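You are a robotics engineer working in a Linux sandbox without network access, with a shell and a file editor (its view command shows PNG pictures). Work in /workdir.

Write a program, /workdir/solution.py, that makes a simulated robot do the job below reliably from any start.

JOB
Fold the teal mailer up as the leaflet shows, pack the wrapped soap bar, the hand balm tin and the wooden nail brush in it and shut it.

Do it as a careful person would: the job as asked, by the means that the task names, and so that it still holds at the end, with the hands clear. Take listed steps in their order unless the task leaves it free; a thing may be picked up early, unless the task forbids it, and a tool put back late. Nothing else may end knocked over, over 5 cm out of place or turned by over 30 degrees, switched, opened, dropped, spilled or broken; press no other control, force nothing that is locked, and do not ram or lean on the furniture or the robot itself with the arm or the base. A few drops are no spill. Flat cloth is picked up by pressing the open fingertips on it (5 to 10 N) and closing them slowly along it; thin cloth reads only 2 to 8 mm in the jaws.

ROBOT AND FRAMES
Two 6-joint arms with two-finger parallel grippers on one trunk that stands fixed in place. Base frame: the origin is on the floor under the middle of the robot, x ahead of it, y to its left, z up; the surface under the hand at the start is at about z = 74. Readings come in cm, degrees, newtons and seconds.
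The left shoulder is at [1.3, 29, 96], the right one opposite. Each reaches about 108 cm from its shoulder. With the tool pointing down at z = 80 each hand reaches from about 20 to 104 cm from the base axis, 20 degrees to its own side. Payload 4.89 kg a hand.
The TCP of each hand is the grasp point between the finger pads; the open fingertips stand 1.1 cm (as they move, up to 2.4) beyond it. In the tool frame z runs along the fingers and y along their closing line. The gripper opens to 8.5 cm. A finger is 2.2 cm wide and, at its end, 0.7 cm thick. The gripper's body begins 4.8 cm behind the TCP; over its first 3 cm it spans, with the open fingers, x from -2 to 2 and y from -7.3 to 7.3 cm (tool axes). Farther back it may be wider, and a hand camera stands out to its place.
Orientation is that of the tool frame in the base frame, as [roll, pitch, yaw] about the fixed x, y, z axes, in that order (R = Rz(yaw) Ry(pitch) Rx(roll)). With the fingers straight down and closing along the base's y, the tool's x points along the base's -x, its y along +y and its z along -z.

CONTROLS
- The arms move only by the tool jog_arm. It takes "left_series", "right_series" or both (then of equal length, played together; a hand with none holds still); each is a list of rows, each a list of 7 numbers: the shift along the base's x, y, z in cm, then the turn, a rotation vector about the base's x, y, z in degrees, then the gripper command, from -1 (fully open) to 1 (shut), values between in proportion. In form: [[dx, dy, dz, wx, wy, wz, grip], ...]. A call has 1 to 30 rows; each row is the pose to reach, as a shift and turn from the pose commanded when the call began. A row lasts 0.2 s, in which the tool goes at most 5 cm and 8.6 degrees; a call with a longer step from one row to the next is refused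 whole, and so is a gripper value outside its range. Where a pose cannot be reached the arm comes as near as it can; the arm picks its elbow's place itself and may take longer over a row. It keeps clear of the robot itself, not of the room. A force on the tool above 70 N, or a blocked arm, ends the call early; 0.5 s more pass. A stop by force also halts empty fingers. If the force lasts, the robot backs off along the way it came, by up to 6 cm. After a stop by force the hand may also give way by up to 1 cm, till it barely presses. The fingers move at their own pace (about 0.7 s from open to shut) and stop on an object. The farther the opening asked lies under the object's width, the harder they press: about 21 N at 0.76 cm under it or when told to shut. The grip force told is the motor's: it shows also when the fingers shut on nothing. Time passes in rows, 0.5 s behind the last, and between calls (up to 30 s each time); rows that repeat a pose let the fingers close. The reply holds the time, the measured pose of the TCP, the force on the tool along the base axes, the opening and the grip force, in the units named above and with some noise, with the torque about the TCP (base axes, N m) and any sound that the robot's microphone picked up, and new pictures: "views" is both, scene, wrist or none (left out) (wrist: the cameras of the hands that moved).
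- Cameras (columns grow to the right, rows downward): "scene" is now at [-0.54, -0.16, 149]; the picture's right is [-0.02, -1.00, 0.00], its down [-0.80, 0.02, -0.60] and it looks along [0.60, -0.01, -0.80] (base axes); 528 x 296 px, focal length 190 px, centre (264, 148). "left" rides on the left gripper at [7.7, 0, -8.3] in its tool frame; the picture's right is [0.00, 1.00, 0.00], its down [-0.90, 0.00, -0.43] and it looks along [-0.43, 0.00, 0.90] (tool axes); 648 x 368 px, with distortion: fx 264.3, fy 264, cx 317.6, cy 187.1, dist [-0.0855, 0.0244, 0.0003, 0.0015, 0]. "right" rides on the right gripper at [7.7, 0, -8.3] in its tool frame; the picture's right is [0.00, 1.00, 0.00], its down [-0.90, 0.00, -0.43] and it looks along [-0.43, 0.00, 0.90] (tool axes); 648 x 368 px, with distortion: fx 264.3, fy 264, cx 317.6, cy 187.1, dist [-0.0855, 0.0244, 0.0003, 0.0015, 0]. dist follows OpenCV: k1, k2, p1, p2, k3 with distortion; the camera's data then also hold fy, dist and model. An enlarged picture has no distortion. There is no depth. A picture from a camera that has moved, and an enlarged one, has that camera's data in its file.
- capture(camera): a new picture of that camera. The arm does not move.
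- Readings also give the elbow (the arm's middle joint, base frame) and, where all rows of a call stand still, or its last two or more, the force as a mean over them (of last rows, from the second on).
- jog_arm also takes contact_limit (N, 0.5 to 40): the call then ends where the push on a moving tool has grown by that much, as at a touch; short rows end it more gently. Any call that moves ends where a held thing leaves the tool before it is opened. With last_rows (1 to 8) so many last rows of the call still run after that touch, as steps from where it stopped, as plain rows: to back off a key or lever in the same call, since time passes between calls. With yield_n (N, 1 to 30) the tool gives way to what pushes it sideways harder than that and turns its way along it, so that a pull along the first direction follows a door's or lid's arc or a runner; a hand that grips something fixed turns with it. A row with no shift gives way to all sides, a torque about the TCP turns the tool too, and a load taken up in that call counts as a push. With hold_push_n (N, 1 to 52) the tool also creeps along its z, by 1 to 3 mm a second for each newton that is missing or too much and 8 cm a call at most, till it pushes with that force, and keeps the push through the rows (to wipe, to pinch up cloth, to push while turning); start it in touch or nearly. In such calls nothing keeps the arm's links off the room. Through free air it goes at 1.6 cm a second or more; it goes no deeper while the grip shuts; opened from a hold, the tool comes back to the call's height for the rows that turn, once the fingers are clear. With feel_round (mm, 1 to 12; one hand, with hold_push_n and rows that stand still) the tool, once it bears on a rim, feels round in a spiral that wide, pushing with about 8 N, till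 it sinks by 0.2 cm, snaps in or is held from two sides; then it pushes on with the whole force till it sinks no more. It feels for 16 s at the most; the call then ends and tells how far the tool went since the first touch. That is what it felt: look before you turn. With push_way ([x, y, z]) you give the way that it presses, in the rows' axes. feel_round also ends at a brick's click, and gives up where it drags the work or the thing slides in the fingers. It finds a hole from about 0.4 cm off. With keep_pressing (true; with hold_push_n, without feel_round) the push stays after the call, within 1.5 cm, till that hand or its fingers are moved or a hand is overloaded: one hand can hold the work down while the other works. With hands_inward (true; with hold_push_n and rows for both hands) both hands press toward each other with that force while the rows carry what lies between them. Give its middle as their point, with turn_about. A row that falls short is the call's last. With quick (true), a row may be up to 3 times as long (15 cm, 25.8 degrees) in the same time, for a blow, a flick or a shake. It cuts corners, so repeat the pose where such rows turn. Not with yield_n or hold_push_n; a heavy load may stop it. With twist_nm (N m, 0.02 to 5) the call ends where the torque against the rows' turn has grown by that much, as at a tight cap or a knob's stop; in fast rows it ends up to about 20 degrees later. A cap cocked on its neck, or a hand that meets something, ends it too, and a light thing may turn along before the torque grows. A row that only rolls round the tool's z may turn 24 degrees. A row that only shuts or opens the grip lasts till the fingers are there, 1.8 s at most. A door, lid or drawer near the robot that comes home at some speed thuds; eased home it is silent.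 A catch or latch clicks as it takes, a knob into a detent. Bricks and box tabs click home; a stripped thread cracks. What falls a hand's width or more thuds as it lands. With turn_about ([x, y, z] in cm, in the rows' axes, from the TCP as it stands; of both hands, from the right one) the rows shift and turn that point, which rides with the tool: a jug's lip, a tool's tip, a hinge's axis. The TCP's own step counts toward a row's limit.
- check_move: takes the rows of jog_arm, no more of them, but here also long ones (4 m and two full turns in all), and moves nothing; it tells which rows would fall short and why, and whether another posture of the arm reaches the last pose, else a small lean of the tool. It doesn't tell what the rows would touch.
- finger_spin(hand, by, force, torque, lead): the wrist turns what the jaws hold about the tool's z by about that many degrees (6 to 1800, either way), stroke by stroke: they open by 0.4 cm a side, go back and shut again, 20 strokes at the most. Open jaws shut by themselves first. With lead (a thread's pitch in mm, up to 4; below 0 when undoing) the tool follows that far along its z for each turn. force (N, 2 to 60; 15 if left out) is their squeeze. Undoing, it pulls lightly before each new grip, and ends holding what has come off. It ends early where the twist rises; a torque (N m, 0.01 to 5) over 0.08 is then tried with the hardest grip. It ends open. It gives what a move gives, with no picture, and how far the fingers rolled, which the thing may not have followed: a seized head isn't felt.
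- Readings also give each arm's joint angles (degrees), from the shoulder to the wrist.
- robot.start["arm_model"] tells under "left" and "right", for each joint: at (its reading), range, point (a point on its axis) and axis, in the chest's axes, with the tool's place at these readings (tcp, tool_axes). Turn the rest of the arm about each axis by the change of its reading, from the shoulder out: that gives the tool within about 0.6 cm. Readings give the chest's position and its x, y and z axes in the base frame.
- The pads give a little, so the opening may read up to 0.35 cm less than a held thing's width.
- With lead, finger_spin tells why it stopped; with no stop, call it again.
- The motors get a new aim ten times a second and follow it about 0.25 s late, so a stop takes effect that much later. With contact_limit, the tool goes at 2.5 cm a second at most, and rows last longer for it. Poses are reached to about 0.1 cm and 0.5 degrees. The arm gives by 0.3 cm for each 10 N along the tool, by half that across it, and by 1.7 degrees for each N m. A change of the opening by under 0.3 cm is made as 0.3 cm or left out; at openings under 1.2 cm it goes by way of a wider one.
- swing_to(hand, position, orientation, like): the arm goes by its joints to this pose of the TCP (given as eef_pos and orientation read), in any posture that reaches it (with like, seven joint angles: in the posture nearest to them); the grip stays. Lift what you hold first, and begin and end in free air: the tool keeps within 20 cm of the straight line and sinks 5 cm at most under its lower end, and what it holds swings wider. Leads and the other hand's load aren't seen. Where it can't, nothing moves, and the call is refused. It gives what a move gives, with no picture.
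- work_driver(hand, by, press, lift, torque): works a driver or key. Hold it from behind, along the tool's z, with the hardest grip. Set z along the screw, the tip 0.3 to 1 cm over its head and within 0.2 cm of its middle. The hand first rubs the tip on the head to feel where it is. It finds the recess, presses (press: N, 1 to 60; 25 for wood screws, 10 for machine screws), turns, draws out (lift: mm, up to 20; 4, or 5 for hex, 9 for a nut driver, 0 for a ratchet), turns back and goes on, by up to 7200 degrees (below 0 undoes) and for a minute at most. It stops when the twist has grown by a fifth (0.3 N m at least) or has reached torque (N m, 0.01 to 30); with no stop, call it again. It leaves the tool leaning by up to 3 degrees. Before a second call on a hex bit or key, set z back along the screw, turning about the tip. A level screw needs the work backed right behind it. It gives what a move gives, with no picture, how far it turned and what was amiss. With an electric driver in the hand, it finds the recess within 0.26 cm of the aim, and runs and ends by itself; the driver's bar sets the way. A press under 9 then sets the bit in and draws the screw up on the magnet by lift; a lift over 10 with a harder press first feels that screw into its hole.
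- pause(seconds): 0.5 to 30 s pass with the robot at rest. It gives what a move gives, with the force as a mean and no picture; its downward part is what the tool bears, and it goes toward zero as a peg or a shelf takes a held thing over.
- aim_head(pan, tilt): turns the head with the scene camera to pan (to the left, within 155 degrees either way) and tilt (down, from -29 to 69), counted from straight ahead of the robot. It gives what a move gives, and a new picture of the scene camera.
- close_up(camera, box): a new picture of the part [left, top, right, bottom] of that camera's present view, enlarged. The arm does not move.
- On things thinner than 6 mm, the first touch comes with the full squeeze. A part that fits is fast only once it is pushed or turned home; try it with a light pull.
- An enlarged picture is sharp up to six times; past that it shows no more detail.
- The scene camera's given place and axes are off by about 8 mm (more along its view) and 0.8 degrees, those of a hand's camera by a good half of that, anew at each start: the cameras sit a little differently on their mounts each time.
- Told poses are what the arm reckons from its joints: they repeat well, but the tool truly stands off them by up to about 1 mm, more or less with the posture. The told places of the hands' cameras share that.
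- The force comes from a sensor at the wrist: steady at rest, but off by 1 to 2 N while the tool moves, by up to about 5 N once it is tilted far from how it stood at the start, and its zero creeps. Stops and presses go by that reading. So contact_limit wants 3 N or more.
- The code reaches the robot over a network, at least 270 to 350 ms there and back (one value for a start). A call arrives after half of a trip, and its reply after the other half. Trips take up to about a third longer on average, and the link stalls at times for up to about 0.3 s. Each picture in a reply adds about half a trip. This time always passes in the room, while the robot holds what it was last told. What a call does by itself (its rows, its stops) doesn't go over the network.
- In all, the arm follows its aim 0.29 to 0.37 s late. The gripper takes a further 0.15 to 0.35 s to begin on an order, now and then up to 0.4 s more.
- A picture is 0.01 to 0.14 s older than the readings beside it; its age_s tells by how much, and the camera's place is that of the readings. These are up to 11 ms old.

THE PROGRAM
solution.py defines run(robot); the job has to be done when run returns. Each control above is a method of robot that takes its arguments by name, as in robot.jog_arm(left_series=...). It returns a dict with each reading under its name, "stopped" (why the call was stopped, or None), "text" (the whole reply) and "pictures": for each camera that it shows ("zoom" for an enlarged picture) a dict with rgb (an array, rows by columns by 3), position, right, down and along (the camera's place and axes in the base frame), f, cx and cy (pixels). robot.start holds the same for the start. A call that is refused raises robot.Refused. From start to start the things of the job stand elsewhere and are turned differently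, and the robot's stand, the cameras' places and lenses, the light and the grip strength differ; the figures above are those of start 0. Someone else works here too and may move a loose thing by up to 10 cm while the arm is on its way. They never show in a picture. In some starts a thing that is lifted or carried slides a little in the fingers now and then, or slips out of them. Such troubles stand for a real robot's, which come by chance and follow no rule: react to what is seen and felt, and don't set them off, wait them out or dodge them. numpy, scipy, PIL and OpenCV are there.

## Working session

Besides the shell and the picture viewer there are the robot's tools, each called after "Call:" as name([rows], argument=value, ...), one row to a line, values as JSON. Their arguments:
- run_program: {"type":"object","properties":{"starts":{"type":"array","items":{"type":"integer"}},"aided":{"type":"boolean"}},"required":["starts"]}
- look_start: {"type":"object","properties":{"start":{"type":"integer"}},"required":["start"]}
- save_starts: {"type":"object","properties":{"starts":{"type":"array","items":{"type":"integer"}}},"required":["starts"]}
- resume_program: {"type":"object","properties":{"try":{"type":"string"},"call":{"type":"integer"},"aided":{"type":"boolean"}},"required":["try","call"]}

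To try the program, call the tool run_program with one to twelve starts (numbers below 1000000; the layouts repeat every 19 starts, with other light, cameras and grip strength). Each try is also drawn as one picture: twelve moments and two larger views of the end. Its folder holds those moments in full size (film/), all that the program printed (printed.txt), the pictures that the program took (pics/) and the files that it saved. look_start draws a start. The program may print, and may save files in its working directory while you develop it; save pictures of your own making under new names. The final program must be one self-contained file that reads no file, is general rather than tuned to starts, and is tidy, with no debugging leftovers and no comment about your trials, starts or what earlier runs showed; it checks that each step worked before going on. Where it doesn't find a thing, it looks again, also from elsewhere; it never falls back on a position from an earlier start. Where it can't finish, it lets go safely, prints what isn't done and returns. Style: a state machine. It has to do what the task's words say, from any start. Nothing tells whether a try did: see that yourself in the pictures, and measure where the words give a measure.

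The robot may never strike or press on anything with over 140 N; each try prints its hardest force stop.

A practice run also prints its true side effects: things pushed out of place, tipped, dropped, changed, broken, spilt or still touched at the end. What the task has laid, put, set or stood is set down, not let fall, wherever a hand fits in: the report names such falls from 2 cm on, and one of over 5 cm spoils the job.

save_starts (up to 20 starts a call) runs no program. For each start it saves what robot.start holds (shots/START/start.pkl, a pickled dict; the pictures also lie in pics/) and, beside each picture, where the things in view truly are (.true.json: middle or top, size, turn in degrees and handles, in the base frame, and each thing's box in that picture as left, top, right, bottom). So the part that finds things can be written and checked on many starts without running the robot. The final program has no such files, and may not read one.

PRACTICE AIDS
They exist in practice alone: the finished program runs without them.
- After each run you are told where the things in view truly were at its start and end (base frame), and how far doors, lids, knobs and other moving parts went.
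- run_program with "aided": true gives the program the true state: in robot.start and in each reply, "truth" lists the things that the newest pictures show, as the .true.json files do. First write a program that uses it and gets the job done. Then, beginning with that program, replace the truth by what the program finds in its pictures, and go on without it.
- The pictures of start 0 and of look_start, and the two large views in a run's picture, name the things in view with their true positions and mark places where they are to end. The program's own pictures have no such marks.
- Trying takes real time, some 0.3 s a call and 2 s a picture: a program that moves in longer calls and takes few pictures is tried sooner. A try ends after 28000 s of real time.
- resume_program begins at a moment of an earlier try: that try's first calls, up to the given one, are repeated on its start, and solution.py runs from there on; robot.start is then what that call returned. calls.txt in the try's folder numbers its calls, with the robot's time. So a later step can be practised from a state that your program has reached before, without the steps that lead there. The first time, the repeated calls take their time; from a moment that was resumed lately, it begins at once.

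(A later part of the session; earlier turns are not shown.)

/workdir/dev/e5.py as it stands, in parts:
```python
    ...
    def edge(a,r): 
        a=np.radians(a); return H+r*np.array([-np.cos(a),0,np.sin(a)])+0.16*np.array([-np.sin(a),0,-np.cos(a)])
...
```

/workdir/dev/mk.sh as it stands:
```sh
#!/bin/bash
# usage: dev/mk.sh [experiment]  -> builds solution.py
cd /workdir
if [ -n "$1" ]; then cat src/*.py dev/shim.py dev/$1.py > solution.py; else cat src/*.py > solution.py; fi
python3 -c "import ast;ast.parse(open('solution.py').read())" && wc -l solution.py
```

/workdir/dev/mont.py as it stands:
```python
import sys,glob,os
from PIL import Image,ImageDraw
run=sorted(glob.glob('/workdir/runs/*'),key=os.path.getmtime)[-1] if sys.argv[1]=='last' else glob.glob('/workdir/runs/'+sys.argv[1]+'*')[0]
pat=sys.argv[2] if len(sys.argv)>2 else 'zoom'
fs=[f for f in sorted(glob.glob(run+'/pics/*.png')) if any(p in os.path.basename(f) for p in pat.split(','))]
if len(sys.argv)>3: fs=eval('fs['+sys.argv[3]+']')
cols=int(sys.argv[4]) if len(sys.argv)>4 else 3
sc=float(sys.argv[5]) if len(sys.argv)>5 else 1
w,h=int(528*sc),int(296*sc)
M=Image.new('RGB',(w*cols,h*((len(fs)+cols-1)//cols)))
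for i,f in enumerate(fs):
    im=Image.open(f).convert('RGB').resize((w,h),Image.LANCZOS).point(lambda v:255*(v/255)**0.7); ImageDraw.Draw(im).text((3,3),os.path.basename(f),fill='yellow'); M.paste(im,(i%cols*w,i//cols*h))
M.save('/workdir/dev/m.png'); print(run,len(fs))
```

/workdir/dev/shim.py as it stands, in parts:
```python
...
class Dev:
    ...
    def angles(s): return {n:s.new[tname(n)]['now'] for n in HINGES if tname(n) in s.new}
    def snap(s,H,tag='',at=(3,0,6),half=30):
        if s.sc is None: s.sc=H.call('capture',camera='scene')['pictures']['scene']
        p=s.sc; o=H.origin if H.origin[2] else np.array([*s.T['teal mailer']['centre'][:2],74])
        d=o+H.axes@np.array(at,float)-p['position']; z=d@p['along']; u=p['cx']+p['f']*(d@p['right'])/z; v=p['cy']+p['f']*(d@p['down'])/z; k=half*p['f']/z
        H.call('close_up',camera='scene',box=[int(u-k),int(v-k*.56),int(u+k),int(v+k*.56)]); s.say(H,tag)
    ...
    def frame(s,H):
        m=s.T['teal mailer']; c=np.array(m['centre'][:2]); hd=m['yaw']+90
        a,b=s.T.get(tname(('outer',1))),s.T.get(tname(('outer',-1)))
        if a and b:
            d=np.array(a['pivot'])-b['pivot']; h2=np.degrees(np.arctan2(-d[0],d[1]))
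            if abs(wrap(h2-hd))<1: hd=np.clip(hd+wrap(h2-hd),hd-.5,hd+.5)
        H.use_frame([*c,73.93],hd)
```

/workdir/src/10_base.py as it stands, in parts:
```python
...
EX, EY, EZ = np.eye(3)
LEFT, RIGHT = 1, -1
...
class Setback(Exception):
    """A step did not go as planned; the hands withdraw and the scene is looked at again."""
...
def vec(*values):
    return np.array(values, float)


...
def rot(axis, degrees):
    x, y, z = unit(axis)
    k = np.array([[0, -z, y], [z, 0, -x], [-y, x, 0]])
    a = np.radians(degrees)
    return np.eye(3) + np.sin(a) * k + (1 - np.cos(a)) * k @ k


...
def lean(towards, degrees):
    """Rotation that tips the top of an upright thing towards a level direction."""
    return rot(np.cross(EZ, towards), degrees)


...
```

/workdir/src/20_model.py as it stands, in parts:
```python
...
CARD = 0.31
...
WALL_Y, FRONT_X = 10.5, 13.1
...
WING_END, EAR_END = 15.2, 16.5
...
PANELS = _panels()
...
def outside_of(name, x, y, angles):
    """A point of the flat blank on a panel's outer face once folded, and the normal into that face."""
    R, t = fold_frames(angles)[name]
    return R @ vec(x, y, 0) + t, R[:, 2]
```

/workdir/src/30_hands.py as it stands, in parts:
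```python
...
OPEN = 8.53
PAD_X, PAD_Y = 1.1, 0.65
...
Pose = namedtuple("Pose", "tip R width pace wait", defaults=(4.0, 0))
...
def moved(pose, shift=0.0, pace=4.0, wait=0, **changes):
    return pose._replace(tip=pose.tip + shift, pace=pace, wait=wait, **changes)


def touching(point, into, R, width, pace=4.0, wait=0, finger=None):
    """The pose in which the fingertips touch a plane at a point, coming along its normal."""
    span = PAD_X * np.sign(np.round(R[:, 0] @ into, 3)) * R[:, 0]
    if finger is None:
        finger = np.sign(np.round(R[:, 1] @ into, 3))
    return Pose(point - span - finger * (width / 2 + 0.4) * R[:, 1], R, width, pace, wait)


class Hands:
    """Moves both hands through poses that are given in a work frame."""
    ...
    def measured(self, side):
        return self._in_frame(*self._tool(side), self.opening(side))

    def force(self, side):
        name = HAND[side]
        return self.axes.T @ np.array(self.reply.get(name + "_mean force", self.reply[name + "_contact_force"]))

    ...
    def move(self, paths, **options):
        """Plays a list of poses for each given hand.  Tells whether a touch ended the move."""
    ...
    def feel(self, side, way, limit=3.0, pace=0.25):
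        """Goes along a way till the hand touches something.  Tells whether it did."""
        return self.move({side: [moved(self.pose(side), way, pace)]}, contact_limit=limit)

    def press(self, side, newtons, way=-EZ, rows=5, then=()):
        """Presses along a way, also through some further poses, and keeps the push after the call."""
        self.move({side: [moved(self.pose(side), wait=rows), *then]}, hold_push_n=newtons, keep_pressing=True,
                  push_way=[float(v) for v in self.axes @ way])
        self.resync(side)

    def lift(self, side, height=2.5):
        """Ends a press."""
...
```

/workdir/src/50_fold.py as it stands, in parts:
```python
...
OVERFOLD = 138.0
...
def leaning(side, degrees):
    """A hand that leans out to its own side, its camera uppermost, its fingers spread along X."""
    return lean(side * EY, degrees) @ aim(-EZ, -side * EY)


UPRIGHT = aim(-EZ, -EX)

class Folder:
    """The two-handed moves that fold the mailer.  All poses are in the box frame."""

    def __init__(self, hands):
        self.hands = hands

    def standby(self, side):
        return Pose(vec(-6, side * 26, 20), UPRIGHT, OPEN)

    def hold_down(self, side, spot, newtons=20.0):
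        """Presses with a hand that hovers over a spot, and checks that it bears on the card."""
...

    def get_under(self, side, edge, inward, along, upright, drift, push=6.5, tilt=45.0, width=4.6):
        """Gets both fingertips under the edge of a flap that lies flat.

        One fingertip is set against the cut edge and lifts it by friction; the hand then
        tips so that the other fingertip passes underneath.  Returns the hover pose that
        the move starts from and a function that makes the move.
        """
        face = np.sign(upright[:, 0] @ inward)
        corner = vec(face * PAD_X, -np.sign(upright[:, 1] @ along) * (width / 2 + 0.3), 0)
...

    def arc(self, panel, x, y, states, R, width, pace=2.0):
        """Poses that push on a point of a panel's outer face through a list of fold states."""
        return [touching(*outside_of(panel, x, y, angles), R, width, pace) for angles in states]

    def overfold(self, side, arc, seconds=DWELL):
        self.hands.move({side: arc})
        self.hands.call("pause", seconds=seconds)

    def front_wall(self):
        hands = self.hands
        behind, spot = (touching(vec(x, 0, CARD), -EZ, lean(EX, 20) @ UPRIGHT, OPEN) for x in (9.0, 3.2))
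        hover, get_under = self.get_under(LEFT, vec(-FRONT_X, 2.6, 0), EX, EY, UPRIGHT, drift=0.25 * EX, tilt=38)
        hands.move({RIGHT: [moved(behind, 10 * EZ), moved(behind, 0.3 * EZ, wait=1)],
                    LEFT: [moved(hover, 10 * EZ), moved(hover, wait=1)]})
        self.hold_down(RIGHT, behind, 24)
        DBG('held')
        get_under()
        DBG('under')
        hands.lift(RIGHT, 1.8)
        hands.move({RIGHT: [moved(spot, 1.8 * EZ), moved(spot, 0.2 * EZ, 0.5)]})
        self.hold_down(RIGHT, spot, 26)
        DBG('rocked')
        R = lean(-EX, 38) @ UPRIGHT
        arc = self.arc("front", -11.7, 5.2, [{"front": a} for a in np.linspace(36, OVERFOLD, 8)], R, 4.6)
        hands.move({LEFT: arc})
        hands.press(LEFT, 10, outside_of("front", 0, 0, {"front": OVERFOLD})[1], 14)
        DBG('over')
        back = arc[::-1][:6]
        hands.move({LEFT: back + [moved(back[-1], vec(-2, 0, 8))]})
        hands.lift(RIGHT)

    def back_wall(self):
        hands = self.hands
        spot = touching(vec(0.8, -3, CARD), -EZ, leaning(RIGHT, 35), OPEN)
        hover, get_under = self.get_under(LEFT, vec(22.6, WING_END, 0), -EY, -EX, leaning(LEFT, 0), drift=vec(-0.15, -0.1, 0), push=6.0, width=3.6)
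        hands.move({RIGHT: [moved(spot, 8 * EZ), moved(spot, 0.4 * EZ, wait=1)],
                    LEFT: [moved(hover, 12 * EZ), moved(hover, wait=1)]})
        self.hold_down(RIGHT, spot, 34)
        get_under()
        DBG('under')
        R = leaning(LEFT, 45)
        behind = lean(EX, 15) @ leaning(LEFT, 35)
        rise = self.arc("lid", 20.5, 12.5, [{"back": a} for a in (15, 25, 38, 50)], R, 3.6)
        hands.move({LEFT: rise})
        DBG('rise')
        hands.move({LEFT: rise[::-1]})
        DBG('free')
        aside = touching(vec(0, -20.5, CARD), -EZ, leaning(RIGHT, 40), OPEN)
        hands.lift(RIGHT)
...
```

Call:
run_program(starts=[12], aided=true)

```text
start 12: the program ran to its end; ended at 97 s after 41 calls; force stops 0; side effects: none; picture: runs/025_start12/film.png
truly, at the start (base frame, cm): teal mailer middle [53.2, 3.0, 74.1], turned -87.0 degrees; wrapped soap bar middle [43.5, 34.6, 75.0], turned -22.0 degrees; teal mailer inside top [53.6, 3.0, 74.3], turned -87.0 degrees; hand balm tin middle [64.5, -27.9, 74.9], turned 95.0 degrees; wooden nail brush middle [45.6, -28.2, 75.0], turned -145.0 degrees; teal mailer left inner wall middle [52.1, 24.2, 74.1], turned to 0.0 degrees (shut 90.0, open 0.0); teal mailer left wall top middle [52.2, 20.7, 74.1], turned to 0.0 degrees (shut 90.0, open 0.0); teal mailer left back ear middle [62.2, 17.0, 74.1], turned to 0.0 degrees (shut 90.0, open 0.0); teal mailer left outer wall middle [52.4, 17.1, 74.1], turned to 0.0 degrees (shut 90.0, open 0.0); teal mailer left lid wing middle [72.3, 16.2, 74.1], turned to 0.0 degrees (shut 90.0, open 0.0); teal mailer left front ear middle [42.7, 16.0, 74.1], turned to -0.0 degrees (shut 90.0, open 0.0); teal mailer right inner wall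 middle [54.3, -18.2, 74.1], turned to 0.0 degrees (shut 90.0, open 0.0); leaflet middle [87.0, -32.5, 87.3], turned -94.0 degrees; teal mailer right wall top middle [54.1, -14.7, 74.1], turned to 0.0 degrees (shut 90.0, open 0.0); teal mailer back wall middle [63.1, 3.5, 74.1], turned to -0.0 degrees (shut 90.0, open 0.0); teal mailer right outer wall middle [53.9, -11.1, 74.1], turned to 0.0 degrees (shut 90.0, open 0.0)
truly, at the end (base frame, cm): teal mailer middle [53.8, 3.1, 74.2], turned -88.0 degrees; wrapped soap bar middle [43.5, 34.6, 75.0], turned -22.0 degrees; teal mailer inside top [54.2, 3.1, 74.3], turned -88.0 degrees; wooden nail brush middle [45.6, -28.2, 75.0], turned -145.0 degrees; teal mailer right inner wall middle [54.5, -18.1, 74.2], turned to 0.2 degrees (shut 90.0, open 0.0); teal mailer right wall top middle [54.4, -14.6, 74.2], turned to -0.1 degrees (shut 90.0, open 0.0); teal mailer right outer wall middle [54.3, -11.0, 74.2], turned to 0.0 degrees (shut 90.0, open 0.0); teal mailer right front ear middle [46.9, -10.6, 77.2], turned to -1.2 degrees (shut 90.0, open 0.0); teal mailer right back ear middle [64.0, -10.1, 74.2], turned to 0.0 degrees (shut 90.0, open 0.0); teal mailer left back ear middle [63.2, 16.9, 74.2], turned to 0.0 degrees (shut 90.0, open 0.0); teal mailer left lid wing middle [73.2, 15.9, 74.2], turned to 0.7 degrees (shut 90.0, open 0.0); teal mailer left inner wall middle [53.1, 24.3, 74.2], turned to -0.0 degrees (shut 90.0, open 0.0); teal mailer right lid wing middle [74.0, -8.4, 74.2], turned to 0.0 degrees (shut 90.0, open 0.0); teal mailer front wall middle [46.5, 2.9, 77.3], turned to 77.9 degrees (shut 90.0, open 0.0); teal mailer left wall top middle [53.3, 20.8, 74.2], turned to -0.0 degrees (shut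 90.0, open 0.0); teal mailer back wall middle [63.7, 3.4, 74.2], turned to 0.0 degrees (shut 90.0, open 0.0)
truly, parts that move: teal mailer left inner wall turns from 90 (shut) to 0 (open) degrees: 0 at the start, 0 to 0 on the way, -0 at the end; teal mailer left wall top turns from 90 (shut) to 0 (open) degrees: 0 at the start, 0 to 0 on the way, -0 at the end; teal mailer left back ear turns from 90 (shut) to 0 (open) degrees: 0 at the start, 0 to 0 on the way, 0 at the end; teal mailer left outer wall turns from 90 (shut) to 0 (open) degrees: 0 at the start, 0 to 2.2 on the way, 0 at the end; teal mailer left lid wing turns from 90 (shut) to 0 (open) degrees: 0 at the start, 0 to 13.6 on the way, 0.7 at the end; teal mailer left front ear turns from 90 (shut) to 0 (open) degrees: -0 at the start, -2.8 to -0 on the way, -1.2 at the end; teal mailer right inner wall turns from 90 (shut) to 0 (open) degrees: 0 at the start, 0 to 0.2 on the way, 0.2 at the end; teal mailer right wall top turns from 90 (shut) to 0 (open) degrees: 0 at the start, -0.1 to 0 on the way, -0.1 at the end
[1 t=0]  L [59.2 27.8 98.8] F[0. 0. 0.] w8.5 R [ 59.4 -35.3 101.1] F[0. 0. 0.] w8.5
        [53.2, 3.0, 74.1] -87.0 0
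      hold -0.08317685727267587 [-6.68 -5.19 17.66]
[4 t=7] held L [-15.3   5.1   0.8] F[0. 0. 0.] w4.5 R [7.9 0.  0.6] F[-7. -5. 18.] w8.5
        [53.2, 3.0, 74.2] -87.0 0
      edge felt at [0.06 0.11 0.06] [-4.15  0.29  1.15] [-7.45 -5.53 24.02]
      top at [0.39 0.06 3.16] [-3.32  1.49 -1.7 ] [-4.87 -4.74 23.5 ]
[10 t=22] under L [-11.5   5.3   2.2] F[-2. -0.  2.] w4.5 R [8.2 0.  0.6] F[-2. -4. 23.] w8.5
       front=5 back=13 outerL=2 outerR=2 [53.6, 3.1, 75.7] -87.0 13
      hold -0.0025272662144431024 [-6.16 -3.17 18.28]
[14 t=29] rocked L [-11.4   5.3   2.1] F[-3. -0. -1.] w4.5 R [2.2 0.  0.7] F[-6. -3. 18.] w8.5
       front=36 outerL=1 outerR=1 [53.7, 3.1, 74.1] -88.0 0
[17 t=36] over L [-3.4  5.1  3. ] F[-4. -2.  8.] w4.5 R [2.2 0.1 0.6] F[-5. -5. 26.] w8.5
       front=136 fearL=-3 fearR=-3 [53.7, 3.1, 74.1] -88.0 0
[20 t=43] front done L [-11.7   5.2  11.6] F[-1. -0.  3.] w4.5 R [ 2.1 -0.   1.9] F[-0. -2. -3.] w8.5
       front=78 fearL=-1 fearR=-1 [53.7, 3.1, 74.2] -88.0 0
      hold -0.07873095301086264 [-3.51 -2.   22.66]
      edge felt at [0.03 0.13 0.04] [0.14 4.52 1.56] [-4.09 -1.87 33.76]
      top at [-0.19 -0.05  3.19] [-0.23  4.61 -1.8 ] [-3.59 -2.27 33.7 ]
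[28 t=67] under L [20.4 13.8  2. ] F[ 0.  0. -0.] w3.6 R [ 0.9 -2.1  0.9] F[-4. -2. 34.] w8.5
       front=78 tuck=1 wingL=1 fearR=-1 [53.8, 3.1, 74.1] -88.0 0
[30 t=70] rise L [17.9 13.1  9.9] F[ 0.  0. -1.] w3.6 R [ 0.9 -2.1  0.9] F[-3. -2. 33.] w8.5
       front=78 fearL=-1 wingL=1 fearR=-1 [53.8, 3.1, 74.1] -88.0 0
[32 t=73] free L [22.3 13.   2.7] F[ 1. -0. -0.] w3.6 R [ 0.9 -2.1  0.9] F[-4. -2. 34.] w8.5
       front=78 tuck=1 wingL=1 fearR=-1 [53.8, 3.1, 74.1] -88.0 0
      hold -0.04832676462499541 [-1.99 -0.21 15.73]
[38 t=89] over L [2.  5.9 6.3] F[ 1.  0. -1.] w3.6 R [  0.1 -19.6   1. ] F[-3.  0. 21.] w8.5
       front=78 fearL=-1 fearR=-1 [53.8, 3.1, 74.2] -88.0 0
[41 t=96] back done L [14.6 22.  14.2] F[ 0. -1. -1.] w3.6 R [  0.1 -19.6   2.7] F[ 1. -1. -4.] w8.5
       front=78 wingL=1 fearR=-1 [53.8, 3.1, 74.2] -88.0 0
```

```bash
cd /workdir; sed -n 20,28p runs/025_start12/calls.txt; cat > dev/x2.py <<'EOF'
def run(robot):
    D=Dev(robot); H=Hands(D); D.snap(H); D.frame(H)
    side=LEFT; inward=-EY; along=-EX; upright=leaning(LEFT,0); width=3.6; H.width[side]=width
    corner = vec(PAD_X, -np.sign(upright[:, 1] @ along) * (width / 2 + 0.3), 0)
    hand_of = np.sign(np.cross(EZ, along) @ inward)
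    def pose(point, yaw=-6.0, dip=0.0, tip=0.0, pace=4.0, wait=0):
        R = lean(-inward, tip) @ rot(np.cross(EZ, along), dip) @ rot(EZ, hand_of * yaw) @ upright
        return Pose(point - R @ corner, R, width, pace, wait)
    def st(tag):
        m=H.measured(side); a=D.angles(); b=D.new.get('teal mailer')
        print(tag,m.tip+m.R@corner,H.force(side),'R',H.force(-side),a.get(('wing',1)),a.get('lid'),a.get('back'))
    m=H.measured(side); top=m.tip+m.R@corner; st('start')
    for p in (pose(top),pose(top, dip=8),pose(top, dip=17), pose(top, dip=17, tip=22),pose(top, dip=17, tip=45), pose(top + 0.3 * EZ, 6, 17, 45, 0.1),pose(top + 1.8 * inward - 0.4 * EZ, 3, 0, 45, 0.5)):
        H.move({side:[p._replace(wait=1)]},views='wrist'); st('-')
EOF
dev/mk.sh x2
```

```text
20 43.1 s close_up
21 48.5 s jog_arm
22 50.8 s jog_arm
23 52.6 s jog_arm
24 54.3 s jog_arm
25 57.0 s jog_arm
26 60.7 s jog_arm
27 66.7 s jog_arm
28 67.1 s close_up
456 solution.py
```

Call:
resume_program(try="025_start12", call=26, aided=true)

```text
start 12: the program ran to its end; ended at 77 s after 9 calls; force stops 0; side effects: gift box is still touched; picture: runs/026_start12/film.png
truly, at the start (base frame, cm): teal mailer middle [53.2, 3.0, 74.1], turned -87.0 degrees; wrapped soap bar middle [43.5, 34.6, 75.0], turned -22.0 degrees; teal mailer inside top [53.6, 3.0, 74.3], turned -87.0 degrees; hand balm tin middle [64.5, -27.9, 74.9], turned 95.0 degrees; wooden nail brush middle [45.6, -28.2, 75.0], turned -145.0 degrees; teal mailer left inner wall middle [52.1, 24.2, 74.1], turned to 0.0 degrees (shut 90.0, open 0.0); teal mailer left wall top middle [52.2, 20.7, 74.1], turned to 0.0 degrees (shut 90.0, open 0.0); teal mailer left back ear middle [62.2, 17.0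, 74.1], turned to 0.0 degrees (shut 90.0, open 0.0); teal mailer left outer wall middle [52.4, 17.1, 74.1], turned to 0.0 degrees (shut 90.0, open 0.0); teal mailer left lid wing middle [72.3, 16.2, 74.1], turned to 0.0 degrees (shut 90.0, open 0.0); teal mailer left front ear middle [42.7, 16.0, 74.1], turned to -0.0 degrees (shut 90.0, open 0.0); teal mailer right inner wall middle [54.3, -18.2, 74.1], turned to 0.0 degrees (shut 90.0, open 0.0); leaflet middle [87.0, -32.5, 87.3], turned -94.0 degrees; teal mailer right wall top middle [54.1, -14.7, 74.1], turned to 0.0 degrees (shut 90.0, open 0.0); teal mailer back wall middle [63.1, 3.5, 74.1], turned to -0.0 degrees (shut 90.0, open 0.0); teal mailer right outer wall middle [53.9, -11.1, 74.1], turned to 0.0 degrees (shut 90.0, open 0.0)
truly, at the end (base frame, cm): teal mailer middle [53.8, 3.1, 74.1], turned -88.0 degrees; wrapped soap bar middle [43.5, 34.6, 75.0], turned -22.0 degrees; teal mailer inside top [54.2, 3.1, 74.3], turned -88.0 degrees; wooden nail brush middle [45.6, -28.2, 75.0], turned -145.0 degrees; teal mailer left lid wing middle [73.2, 15.8, 74.2], turned to 0.4 degrees (shut 90.0, open 0.0); teal mailer front wall middle [46.5, 2.9, 77.3], turned to 77.9 degrees (shut 90.0, open 0.0); teal mailer back wall middle [63.7, 3.4, 74.2], turned to 0.1 degrees (shut 90.0, open 0.0); teal mailer left back ear middle [63.2, 16.9, 74.2], turned to 0.0 degrees (shut 90.0, open 0.0); teal mailer right outer wall middle [54.3, -11.0, 74.2], turned to 0.1 degrees (shut 90.0, open 0.0); teal mailer right front ear middle [46.9, -10.6, 77.2], turned to -1.2 degrees (shut 90.0, open 0.0); teal mailer right back ear middle [64.0, -10.1, 74.2], turned to 0.0 degrees (shut 90.0, open 0.0); teal mailer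 right wall top middle [54.4, -14.6, 74.2], turned to -0.0 degrees (shut 90.0, open 0.0); teal mailer lid middle [73.5, 3.7, 74.2], turned to -0.2 degrees (shut 90.0, open 0.0); teal mailer left outer wall middle [53.4, 17.2, 74.2], turned to 0.0 degrees (shut 90.0, open 0.0); teal mailer tuck flap middle [82.8, 4.0, 74.2], turned to 0.8 degrees (shut 90.0, open 0.0); teal mailer left front ear middle [46.0, 16.4, 77.2], turned to -1.2 degrees (shut 90.0, open 0.0)
truly, parts that move: teal mailer left inner wall turns from 90 (shut) to 0 (open) degrees: 0 at the start, 0 to 0 on the way, -0 at the end; teal mailer left wall top turns from 90 (shut) to 0 (open) degrees: 0 at the start, 0 to 0 on the way, 0 at the end; teal mailer left back ear turns from 90 (shut) to 0 (open) degrees: 0 at the start, 0 to 0 on the way, 0 at the end; teal mailer left outer wall turns from 90 (shut) to 0 (open) degrees: 0 at the start, 0 to 2.2 on the way, 0 at the end; teal mailer left lid wing turns from 90 (shut) to 0 (open) degrees: 0 at the start, 0 to 14.6 on the way, 0.4 at the end; teal mailer left front ear turns from 90 (shut) to 0 (open) degrees: -0 at the start, -2.8 to -0 on the way, -1.2 at the end; teal mailer right inner wall turns from 90 (shut) to 0 (open) degrees: 0 at the start, 0 to 0 on the way, 0 at the end; teal mailer right wall top turns from 90 (shut) to 0 (open) degrees: 0 at the start, 0 to 0 on the way, -0 at the end
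[2 t=61]  L [73.5 20.3 77.1] F[-0.  5. -2.] w3.5 R [54.6  1.1 74.8] F[-4. -2. 34.] w8.5
       front=78 back=5 lid=2 fearL=-1 wingL=14 fearR=-1 [53.8, 3.1, 74.1] -88.0 0
start [22.22 15.25  3.19] [-0.25  4.61 -1.8 ] R [-3.58 -2.29 33.7 ] 13.7 2.4 4.9
- [22.3  15.13  3.25] [ 0.96  4.97 -1.  ] R [-3.96 -1.87 34.2 ] 14.0 2.5 4.9
- [22.28 15.07  3.22] [ 0.86  4.97 -0.3 ] R [-3.98 -2.37 33.5 ] 14.6 2.8 4.3
- [22.31 14.86  3.08] [-0.49  0.42  1.9 ] R [-4.75 -1.45 34.  ] 0.4 -0.2 0.1
- [22.28 14.88  3.14] [-0.5   0.12  1.3 ] R [-5.05 -1.44 34.2 ] 0.4 -0.2 0.1
- [22.32 14.89  3.12] [-0.81 -0.37  1.6 ] R [-4.97 -1.94 34.1 ] 0.4 -0.2 0.1
- [22.36 14.92  3.43] [ 0.2  -0.11  0.2 ] R [-4.33 -0.76 33.7 ] 0.4 -0.2 0.1
- [22.33 13.06  2.69] [ 0.19 -0.31 -1.6 ] R [-4.45 -1.46 34.  ] 0.4 -0.2 0.1
```

```bash
cd /workdir; python3 dev/mont.py last left 0:9 3 1.1
```

```text
/workdir/runs/026_start12 7
```

View /workdir/dev/m.png

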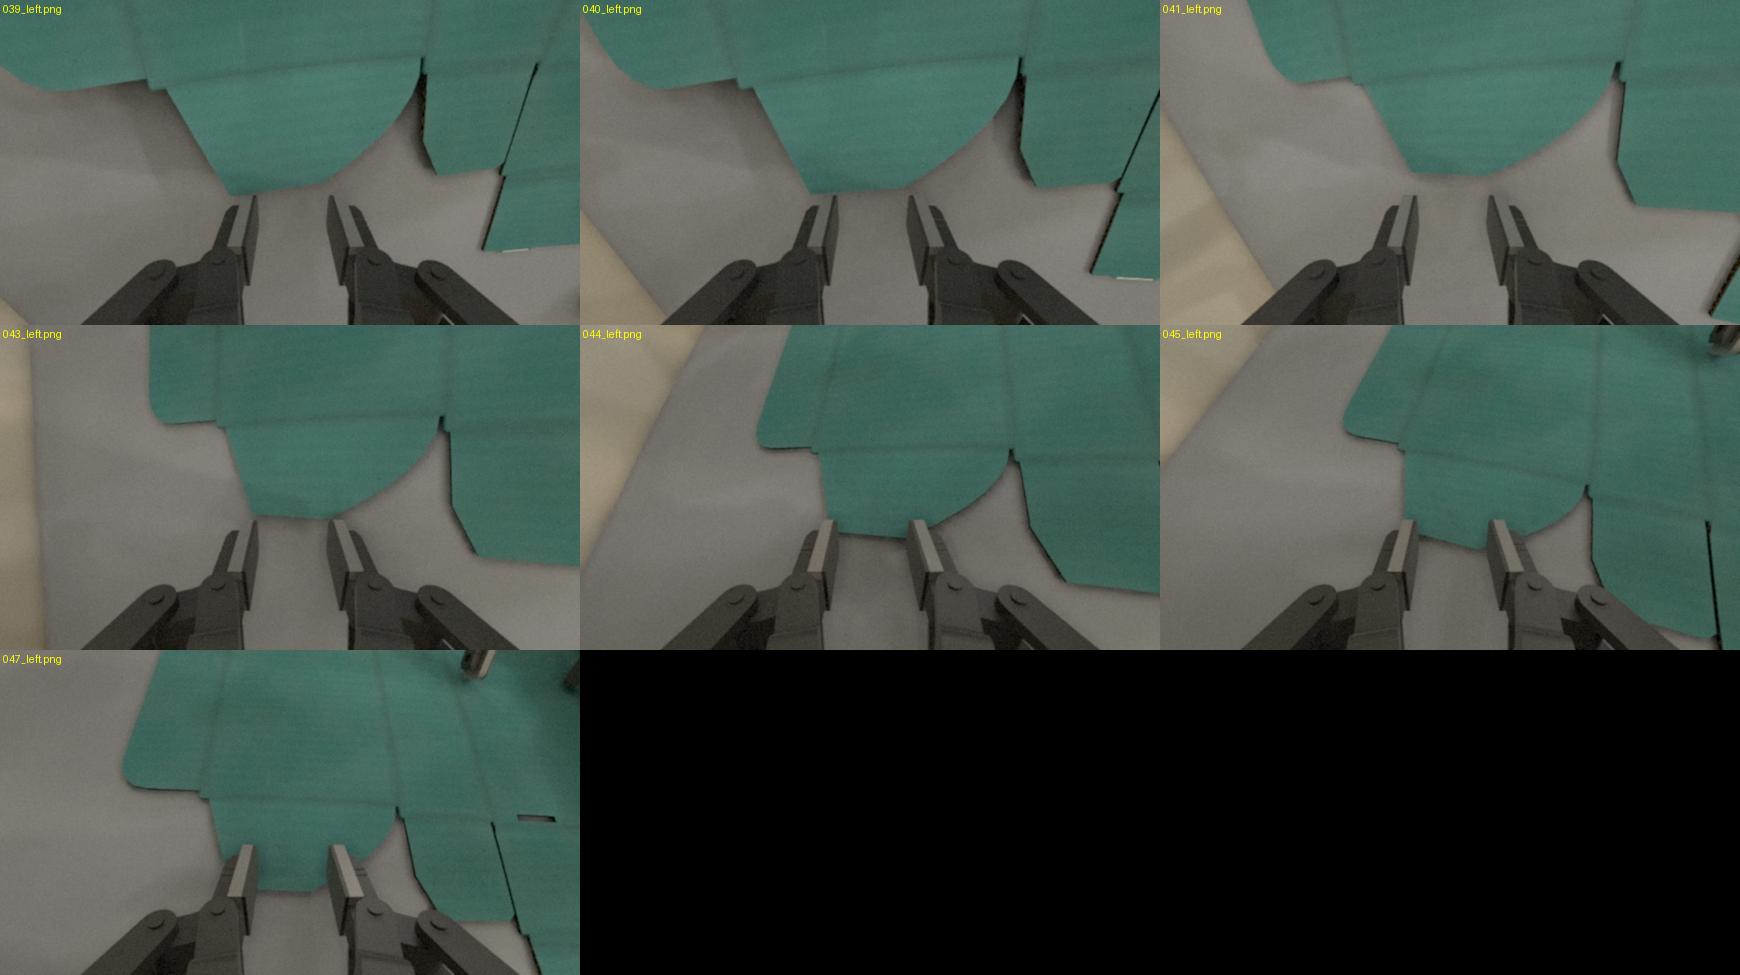

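```bash
cd /workdir; cat > dev/x2.py <<'EOF'
def attempt(D,H,side,edge,inward,along,upright,width,h,push=6.0,dz=0.0,gap=0.4,tilt=45,pace=0.5,extra=0.1,watch=('back','lid',('wing',1))):
    d=width+0.6; face=np.sign(upright[:,0]@inward); sy=np.sign(upright[:,1]@along)
    A=vec(face*PAD_X,-sy*d/2,0); B=vec(face*PAD_X,sy*d/2,0)
    hand_of=np.sign(np.cross(EZ,along)@inward); Y=np.degrees(gap/d); dip=np.degrees(np.arcsin((h-0.1)/d))
    def pose(point,pivot,yaw,dip=0.0,tip=0.0,pace=4.0,wait=0):
        R=lean(-inward,tip)@rot(np.cross(EZ,along),dip)@rot(EZ,hand_of*yaw)@upright
        return Pose(point-R@pivot,R,width,pace,wait)
    def now(p): m=H.measured(side); return m.tip+m.R@p
    H.move({side:[pose(edge-1.5*inward+2*EZ,A,-Y),pose(edge-0.8*inward+0.5*EZ,A,-Y,wait=1)]})
    H.feel(side,-1.6*EZ); z=now(A)[2]
    H.move({side:[pose(edge-0.25*inward+(z+dz)*EZ,A,-Y,pace=0.3)]})
    H.press(side,push,inward,7); start=now(A); f0=H.force(side)
    top=start+extra*inward+h*EZ
    level=pose(top,A,0,dip,pace=pace)
    grip=B-(h-0.1)/np.cos(np.radians(dip))*EZ
    at=level.tip+level.R@grip
    path=[pose(start+extra*inward,A,-Y)]+[pose(start+extra*inward+h*k*EZ,A,-Y,dip*k,pace=pace) for k in (0.33,0.66,1)]+[level,pose(at+0.05*inward,grip,Y,dip,pace=pace),
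          pose(at+0.2*inward+0.8*EZ,grip,Y,dip,tilt/2,pace=0.6),pose(at+0.4*inward+1.8*EZ,grip,Y,dip,tilt,pace=0.6),pose(at+1.6*inward+2.0*EZ,grip,0,0,tilt,pace=0.6)]
    H.move({side:path},views='wrist'); a=D.angles()
    print(f'edge {edge[:2]} along {along[:2]} w {width} h {h} push {push} dz {dz} dip {dip:.0f}: z {z:.2f} in {(start-edge)@inward:.2f} F {f0@inward:.1f} ->',[a.get(k) for k in watch])
    p=H.pose(side); H.move({side:[moved(p,-1.5*inward-0.6*EZ,1.0),moved(p,-4*inward-0.6*EZ,1.0)]}); 
def run(robot):
    D=Dev(robot); H=Hands(D); D.snap(H); D.frame(H); U=leaning(LEFT,0)
    attempt(D,H,LEFT,vec(22.6,15.2,0),-EY,-EX,U,2.6,1.2)
    attempt(D,H,LEFT,vec(19.5,15.2,0),-EY,EX,U,2.6,1.0)
    attempt(D,H,LEFT,vec(19.5,15.2,0),-EY,EX,U,2.6,0.8,dz=0.08)
    attempt(D,H,LEFT,vec(19.5,15.2,0),-EY,EX,U,2.6,1.0,push=4.5)
    attempt(D,H,LEFT,vec(0-3.6,24.4,0),-EY,EX,U,6.6,1.3,watch=(('outer',1),('top',1),('inner',1)))
    attempt(D,H,LEFT,vec(0-3.6,24.4,0),-EY,EX,U,6.6,1.3,dz=0.08,push=4.5,watch=(('outer',1),('top',1),('inner',1)))
EOF
dev/mk.sh x2
```

```text
471 solution.py
```

Call:
resume_program(try="025_start12", call=22, aided=true)

```text
start 12: the program ran to its end; ended at 141 s after 38 calls; force stops 0; side effects: gift box is still touched; picture: runs/027_start12/film.png
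truly, at the start (base frame, cm): teal mailer middle [53.2, 3.0, 74.1], turned -87.0 degrees; wrapped soap bar middle [43.5, 34.6, 75.0], turned -22.0 degrees; teal mailer inside top [53.6, 3.0, 74.3], turned -87.0 degrees; hand balm tin middle [64.5, -27.9, 74.9], turned 95.0 degrees; wooden nail brush middle [45.6, -28.2, 75.0], turned -145.0 degrees; teal mailer left inner wall middle [52.1, 24.2, 74.1], turned to 0.0 degrees (shut 90.0, open 0.0); teal mailer left wall top middle [52.2, 20.7, 74.1], turned to 0.0 degrees (shut 90.0, open 0.0); teal mailer left back ear middle [62.2, 17.0, 74.1], turned to 0.0 degrees (shut 90.0, open 0.0); teal mailer left outer wall middle [52.4, 17.1, 74.1], turned to 0.0 degrees (shut 90.0, open 0.0); teal mailer left lid wing middle [72.3, 16.2, 74.1], turned to 0.0 degrees (shut 90.0, open 0.0); teal mailer left front ear middle [42.7, 16.0, 74.1], turned to -0.0 degrees (shut 90.0, open 0.0); teal mailer right inner wall middle [54.3, -18.2, 74.1], turned to 0.0 degrees (shut 90.0, open 0.0); leaflet middle [87.0, -32.5, 87.3], turned -94.0 degrees; teal mailer right wall top middle [54.1, -14.7, 74.1], turned to 0.0 degrees (shut 90.0, open 0.0); teal mailer back wall middle [63.1, 3.5, 74.1], turned to -0.0 degrees (shut 90.0, open 0.0); teal mailer right outer wall middle [53.9, -11.1, 74.1], turned to 0.0 degrees (shut 90.0, open 0.0)
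truly, at the end (base frame, cm): teal mailer middle [53.9, 3.0, 74.1], turned -89.0 degrees; wrapped soap bar middle [43.5, 34.6, 75.0], turned -22.0 degrees; teal mailer inside top [54.3, 3.1, 74.3], turned -89.0 degrees; wooden nail brush middle [45.6, -28.2, 75.0], turned -145.0 degrees; teal mailer left inner wall middle [53.4, 24.2, 74.6], turned to 0.8 degrees (shut 90.0, open 0.0); teal mailer front wall middle [46.6, 2.9, 77.3], turned to 77.8 degrees (shut 90.0, open 0.0); teal mailer back wall middle [63.8, 3.3, 74.1], turned to -0.0 degrees (shut 90.0, open 0.0); teal mailer left wall top middle [53.5, 20.7, 74.2], turned to 5.3 degrees (shut 90.0, open 0.0); teal mailer right outer wall middle [54.2, -11.1, 74.2], turned to 0.0 degrees (shut 90.0, open 0.0); teal mailer right front ear middle [46.8, -10.6, 77.2], turned to -1.1 degrees (shut 90.0, open 0.0); teal mailer left outer wall middle [53.6, 17.1, 74.2], turned to 0.3 degrees (shut 90.0, open 0.0); teal mailer right back ear middle [64.0, -10.2, 74.2], turned to 0.0 degrees (shut 90.0, open 0.0); teal mailer right wall top middle [54.3, -14.6, 74.2], turned to -0.0 degrees (shut 90.0, open 0.0); teal mailer left front ear middle [46.3, 16.4, 77.2], turned to -1.0 degrees (shut 90.0, open 0.0); teal mailer left back ear middle [63.4, 16.7, 74.2], turned to 0.0 degrees (shut 90.0, open 0.0); teal mailer right inner wall middle [54.4, -18.2, 74.2], turned to -0.0 degrees (shut 90.0, open 0.0)
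truly, parts that move: teal mailer left inner wall turns from 90 (shut) to 0 (open) degrees: 0 at the start, 0 to 14.2 on the way, 0.8 at the end; teal mailer left wall top turns from 90 (shut) to 0 (open) degrees: 0 at the start, 0 to 18.4 on the way, 5.3 at the end; teal mailer left back ear turns from 90 (shut) to 0 (open) degrees: 0 at the start, 0 to 0 on the way, 0 at the end; teal mailer left outer wall turns from 90 (shut) to 0 (open) degrees: 0 at the start, 0 to 2.2 on the way, 0.3 at the end; teal mailer left lid wing turns from 90 (shut) to 0 (open) degrees: 0 at the start, 0 to 37.8 on the way, 18.2 at the end; teal mailer left front ear turns from 90 (shut) to 0 (open) degrees: -0 at the start, -2.8 to -0 on the way, -1 at the end; teal mailer right inner wall turns from 90 (shut) to 0 (open) degrees: 0 at the start, 0 to 0 on the way, -0 at the end; teal mailer right wall top turns from 90 (shut) to 0 (open) degrees: 0 at the start, 0 to 0 on the way, -0 at the end
[2 t=51]  L [73.7 21.2 74.5] F[0. 0. 0.] w3.6 R [54.6  1.1 74.8] F[-3. -2. 23.] w8.5
       front=78 fearL=-1 fearR=-1 [53.7, 3.1, 74.1] -88.0 0
edge [22.6 15.2] along [-1. -0.] w 2.6 h 1.2 push 6.0 dz 0.0 dip 20: z 0.05 in -0.16 F -4.8 -> [2.0, 0.8, 34.9]
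edge [19.5 15.2] along [1. 0.] w 2.6 h 1.0 push 6.0 dz 0.0 dip 16: z 0.05 in 0.34 F -3.1 -> [1.7, 1.0, 37.5]
edge [19.5 15.2] along [1. 0.] w 2.6 h 0.8 push 6.0 dz 0.08 dip 13: z 0.05 in 0.49 F -3.3 -> [1.2, 0.6, 37.8]
edge [19.5 15.2] along [1. 0.] w 2.6 h 1.0 push 4.5 dz 0.0 dip 16: z 0.04 in 0.10 F -1.4 -> [0.7, 0.3, 37.4]
edge [-3.6 24.4] along [1. 0.] w 6.6 h 1.3 push 6.0 dz 0.0 dip 10: z 0.07 in -0.22 F -5.2 -> [1.9, 17.6, 14.2]
edge [-3.6 24.4] along [1. 0.] w 6.6 h 1.3 push 4.5 dz 0.08 dip 10: z 0.08 in -0.17 F -3.5 -> [1.9, 18.4, 13.4]
```

```bash
cd /workdir
python3 - <<'EOF'
s=open('src/50_fold.py').read()
a=s.index('    def get_under'); b=s.index('    def arc(')
s=s[:a]+'''    def get_under(self, side, grab):
        """Gets both fingertips under the edge of a flap that lies flat.

        The first fingertip is set against the cut edge and lifts it a little by friction as
        the hand rolls; the second one, still on the table, then takes the edge on its face.
        Returns the pose at the end and the point at which the edge rests on the fingers.
        """
        hands = self.hands

        def now():
            pose = hands.measured(side)
            return pose.tip + pose.R @ grab.first

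        if not hands.feel(side, -1.6 * EZ):
            raise Setback("the table was not felt beside the flap")
        hands.move({side: [grab.pose(grab.edge - 0.25 * grab.inward + now()[2] * EZ, grab.first, -1, pace=0.3)]})
        hands.press(side, 6.0, grab.inward, 7)
        start = now()
        print('      edge felt at',start-grab.edge,hands.force(side),hands.force(-side))
        if abs((start - grab.edge) @ grab.inward) > 1.2:
            raise Setback("the flap's edge was not felt")
        start += 0.1 * grab.inward
        roll = [grab.pose(start + k * grab.rise * EZ, grab.first, -1, k, pace=0.5) for k in (0, 0.33, 0.66, 1)]
        level = grab.pose(start + grab.rise * EZ, grab.first, 0, 1)
        taken = level.tip + level.R @ grab.second + 0.05 * grab.inward
        raised = taken + grab.drift + 1.7 * EZ
        last = grab.pose(raised, grab.second, 0, 0, 1)
        hands.move({side: roll + [level, grab.pose(taken, grab.second, 1, 1),
                                  grab.pose(taken + 0.85 * EZ, grab.second, 1, 1, 0.5),
                                  grab.pose(raised, grab.second, 1, 1, 1), grab.pose(raised, grab.second, 1, 0, 1), last]})
        return last, raised

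'''+s[b:]
a=s.index('class Folder:')
s=s[:a]+'''class Grab:
    """Where and how a hand meets the edge of a flat flap.

    edge: the point for the first fingertip; along: the way from it to the second one;
    rise: how far the first one lifts the edge; drift: how the edge shifts while it is raised.
    """

    def __init__(self, edge, inward, along, upright, width, rise, drift, tilt):
        self.edge, self.inward, self.along, self.upright = edge, inward, along, upright
        self.width, self.rise, self.drift, self.tilt = width, rise, drift, tilt
        span = width + PAD_Y
        face, towards = np.sign(upright[:, 0] @ inward), np.sign(upright[:, 1] @ along)
        self.yaw = np.degrees(0.4 / span) * np.sign(np.cross(EZ, along) @ inward)
        self.roll = np.degrees(np.arcsin((rise - 0.1) / span))
        self.first = vec(face * PAD_X, -towards * span / 2, 0)
        self.second = vec(face * PAD_X, towards * span / 2, 0.1 - rise)
        self.hover = self.pose(edge - 0.9 * inward + 0.7 * EZ, self.first, -1)

    def pose(self, point, on_finger, yaw, roll=0.0, tilt=0.0, pace=0.6):
        """The pose with a point of a finger at a place; yaw, roll and tilt are shares of the full angles."""
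        R = (lean(-self.inward, tilt * self.tilt) @ rot(np.cross(EZ, self.along), roll * self.roll)
             @ rot(EZ, yaw * self.yaw) @ self.upright)
        return Pose(point - R @ on_finger, R, self.width, pace)


def swung(pose, contact, hinge, degrees, with_hand=False, pace=1.5):
    """The pose in which a point of contact has been carried round a hinge of the flat blank."""
    panel = PANELS[hinge]
    turn = rot(np.cross(panel.outward, EZ), degrees)
    arrived = panel.hinge + turn @ (contact - panel.hinge)
    if not with_hand:
        turn = np.eye(3)
    return Pose(arrived + turn @ (pose.tip - contact), turn @ pose.R, pose.width, pace)


'''+s[a:]
a=s.index('    def front_wall')
s=s[:a]+'''    def front_wall(self):
        hands = self.hands
        behind, spot = (touching(vec(x, 0, CARD), -EZ, lean(EX, 20) @ UPRIGHT, OPEN) for x in (9.0, 3.2))
        grab = Grab(vec(-FRONT_X, -3.6, 0), EX, EY, UPRIGHT, 6.6, 1.4, 0.15 * EX, 38)
        hands.move({RIGHT: [moved(behind, 10 * EZ), moved(behind, 0.3 * EZ, wait=1)],
                    LEFT: [moved(grab.hover, 10 * EZ), moved(grab.hover, wait=1)]})
        self.hold_down(RIGHT, behind, 24)
        under, _ = self.get_under(LEFT, grab)
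        hands.move({LEFT: [moved(under, vec(0.9, 0, 0.5), 0.4)]})
        DBG('under')
        hands.lift(RIGHT, 1.8)
        hands.move({RIGHT: [moved(spot, 1.8 * EZ), moved(spot, 0.2 * EZ, 0.5)]})
        self.hold_down(RIGHT, spot, 26)
        DBG('rocked')
        arc = self.arc("front", -11.7, 0, [{"front": a} for a in np.linspace(45, OVERFOLD - 3, 8)], under.R, under.width)
        hands.move({LEFT: arc})
        hands.press(LEFT, 11, outside_of("front", 0, 0, {"front": OVERFOLD})[1], 14)
        DBG('over')
        back = arc[::-1][:7]
        hands.move({LEFT: back + [moved(back[-1], vec(-2, 0, 8))]})
        hands.lift(RIGHT)

    def back_wall(self):
        hands = self.hands
        spot = touching(vec(0.8, -3, CARD), -EZ, leaning(RIGHT, 35), OPEN)
        grab = Grab(vec(19.6, WING_END, 0), -EY, EX, leaning(LEFT, 0), 2.6, 1.1, vec(-0.25, 0.1, 0), 48)
        hands.move({RIGHT: [moved(spot, 8 * EZ), moved(spot, 0.3 * EZ, wait=1)],
                    LEFT: [moved(grab.hover, 12 * EZ), moved(grab.hover, wait=1)]})
        self.hold_down(RIGHT, spot, 34)
        under, contact = self.get_under(LEFT, grab)
        DBG('under')
        rise = [moved(swung(under, contact, "back", a, True), -inward * EY, 1.5)
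                for a, inward in ((8, 0.1), (16, 0.2), (24, 0.3), (34, 0.3), (46, 0.3))]
        hands.move({LEFT: rise})
        DBG('rise')
        hands.move({LEFT: rise[::-1][:4] + [moved(rise[1], 3 * EY)]})
        DBG('free')
        aside = touching(vec(0, -20.5, CARD), -EZ, leaning(RIGHT, 40), OPEN)
        hands.lift(RIGHT)
        R = lean(EX, 12) @ leaning(LEFT, 48)
        behind = lean(EX, 15) @ leaning(LEFT, 35)
        over = [self.arc("lid", x, y, [{"back": a}], turn, 0.0, 3.0)[0] for a, x, y, turn in
                ((8, 21.5, 19, R), (8, 21.5, 12.5, R), (25, 21.5, 12, R), (42, 21, 11.5, R), (58, 20.5, 11, R), (75, 20, 10, R), (90, 19, 9, behind),
                 (105, 17.5, 8, behind), (120, 16.5, 7, behind), (132, 16, 7, behind), (OVERFOLD + 2, 16, 7, behind))]
        hands.move({RIGHT: [moved(aside, 2.5 * EZ), moved(aside, 0.3 * EZ, wait=1)], LEFT: over[:1]})
        self.hold_down(RIGHT, aside)
        self.overfold(LEFT, over[1:])
        DBG('over')
        hands.move({LEFT: over[::-1][:7] + [moved(over[4], vec(2, 10, 2))]})
        hands.lift(RIGHT)
'''
open('src/50_fold.py','w').write(s)
EOF
dev/mk.sh x1
```

```text
475 solution.py
```

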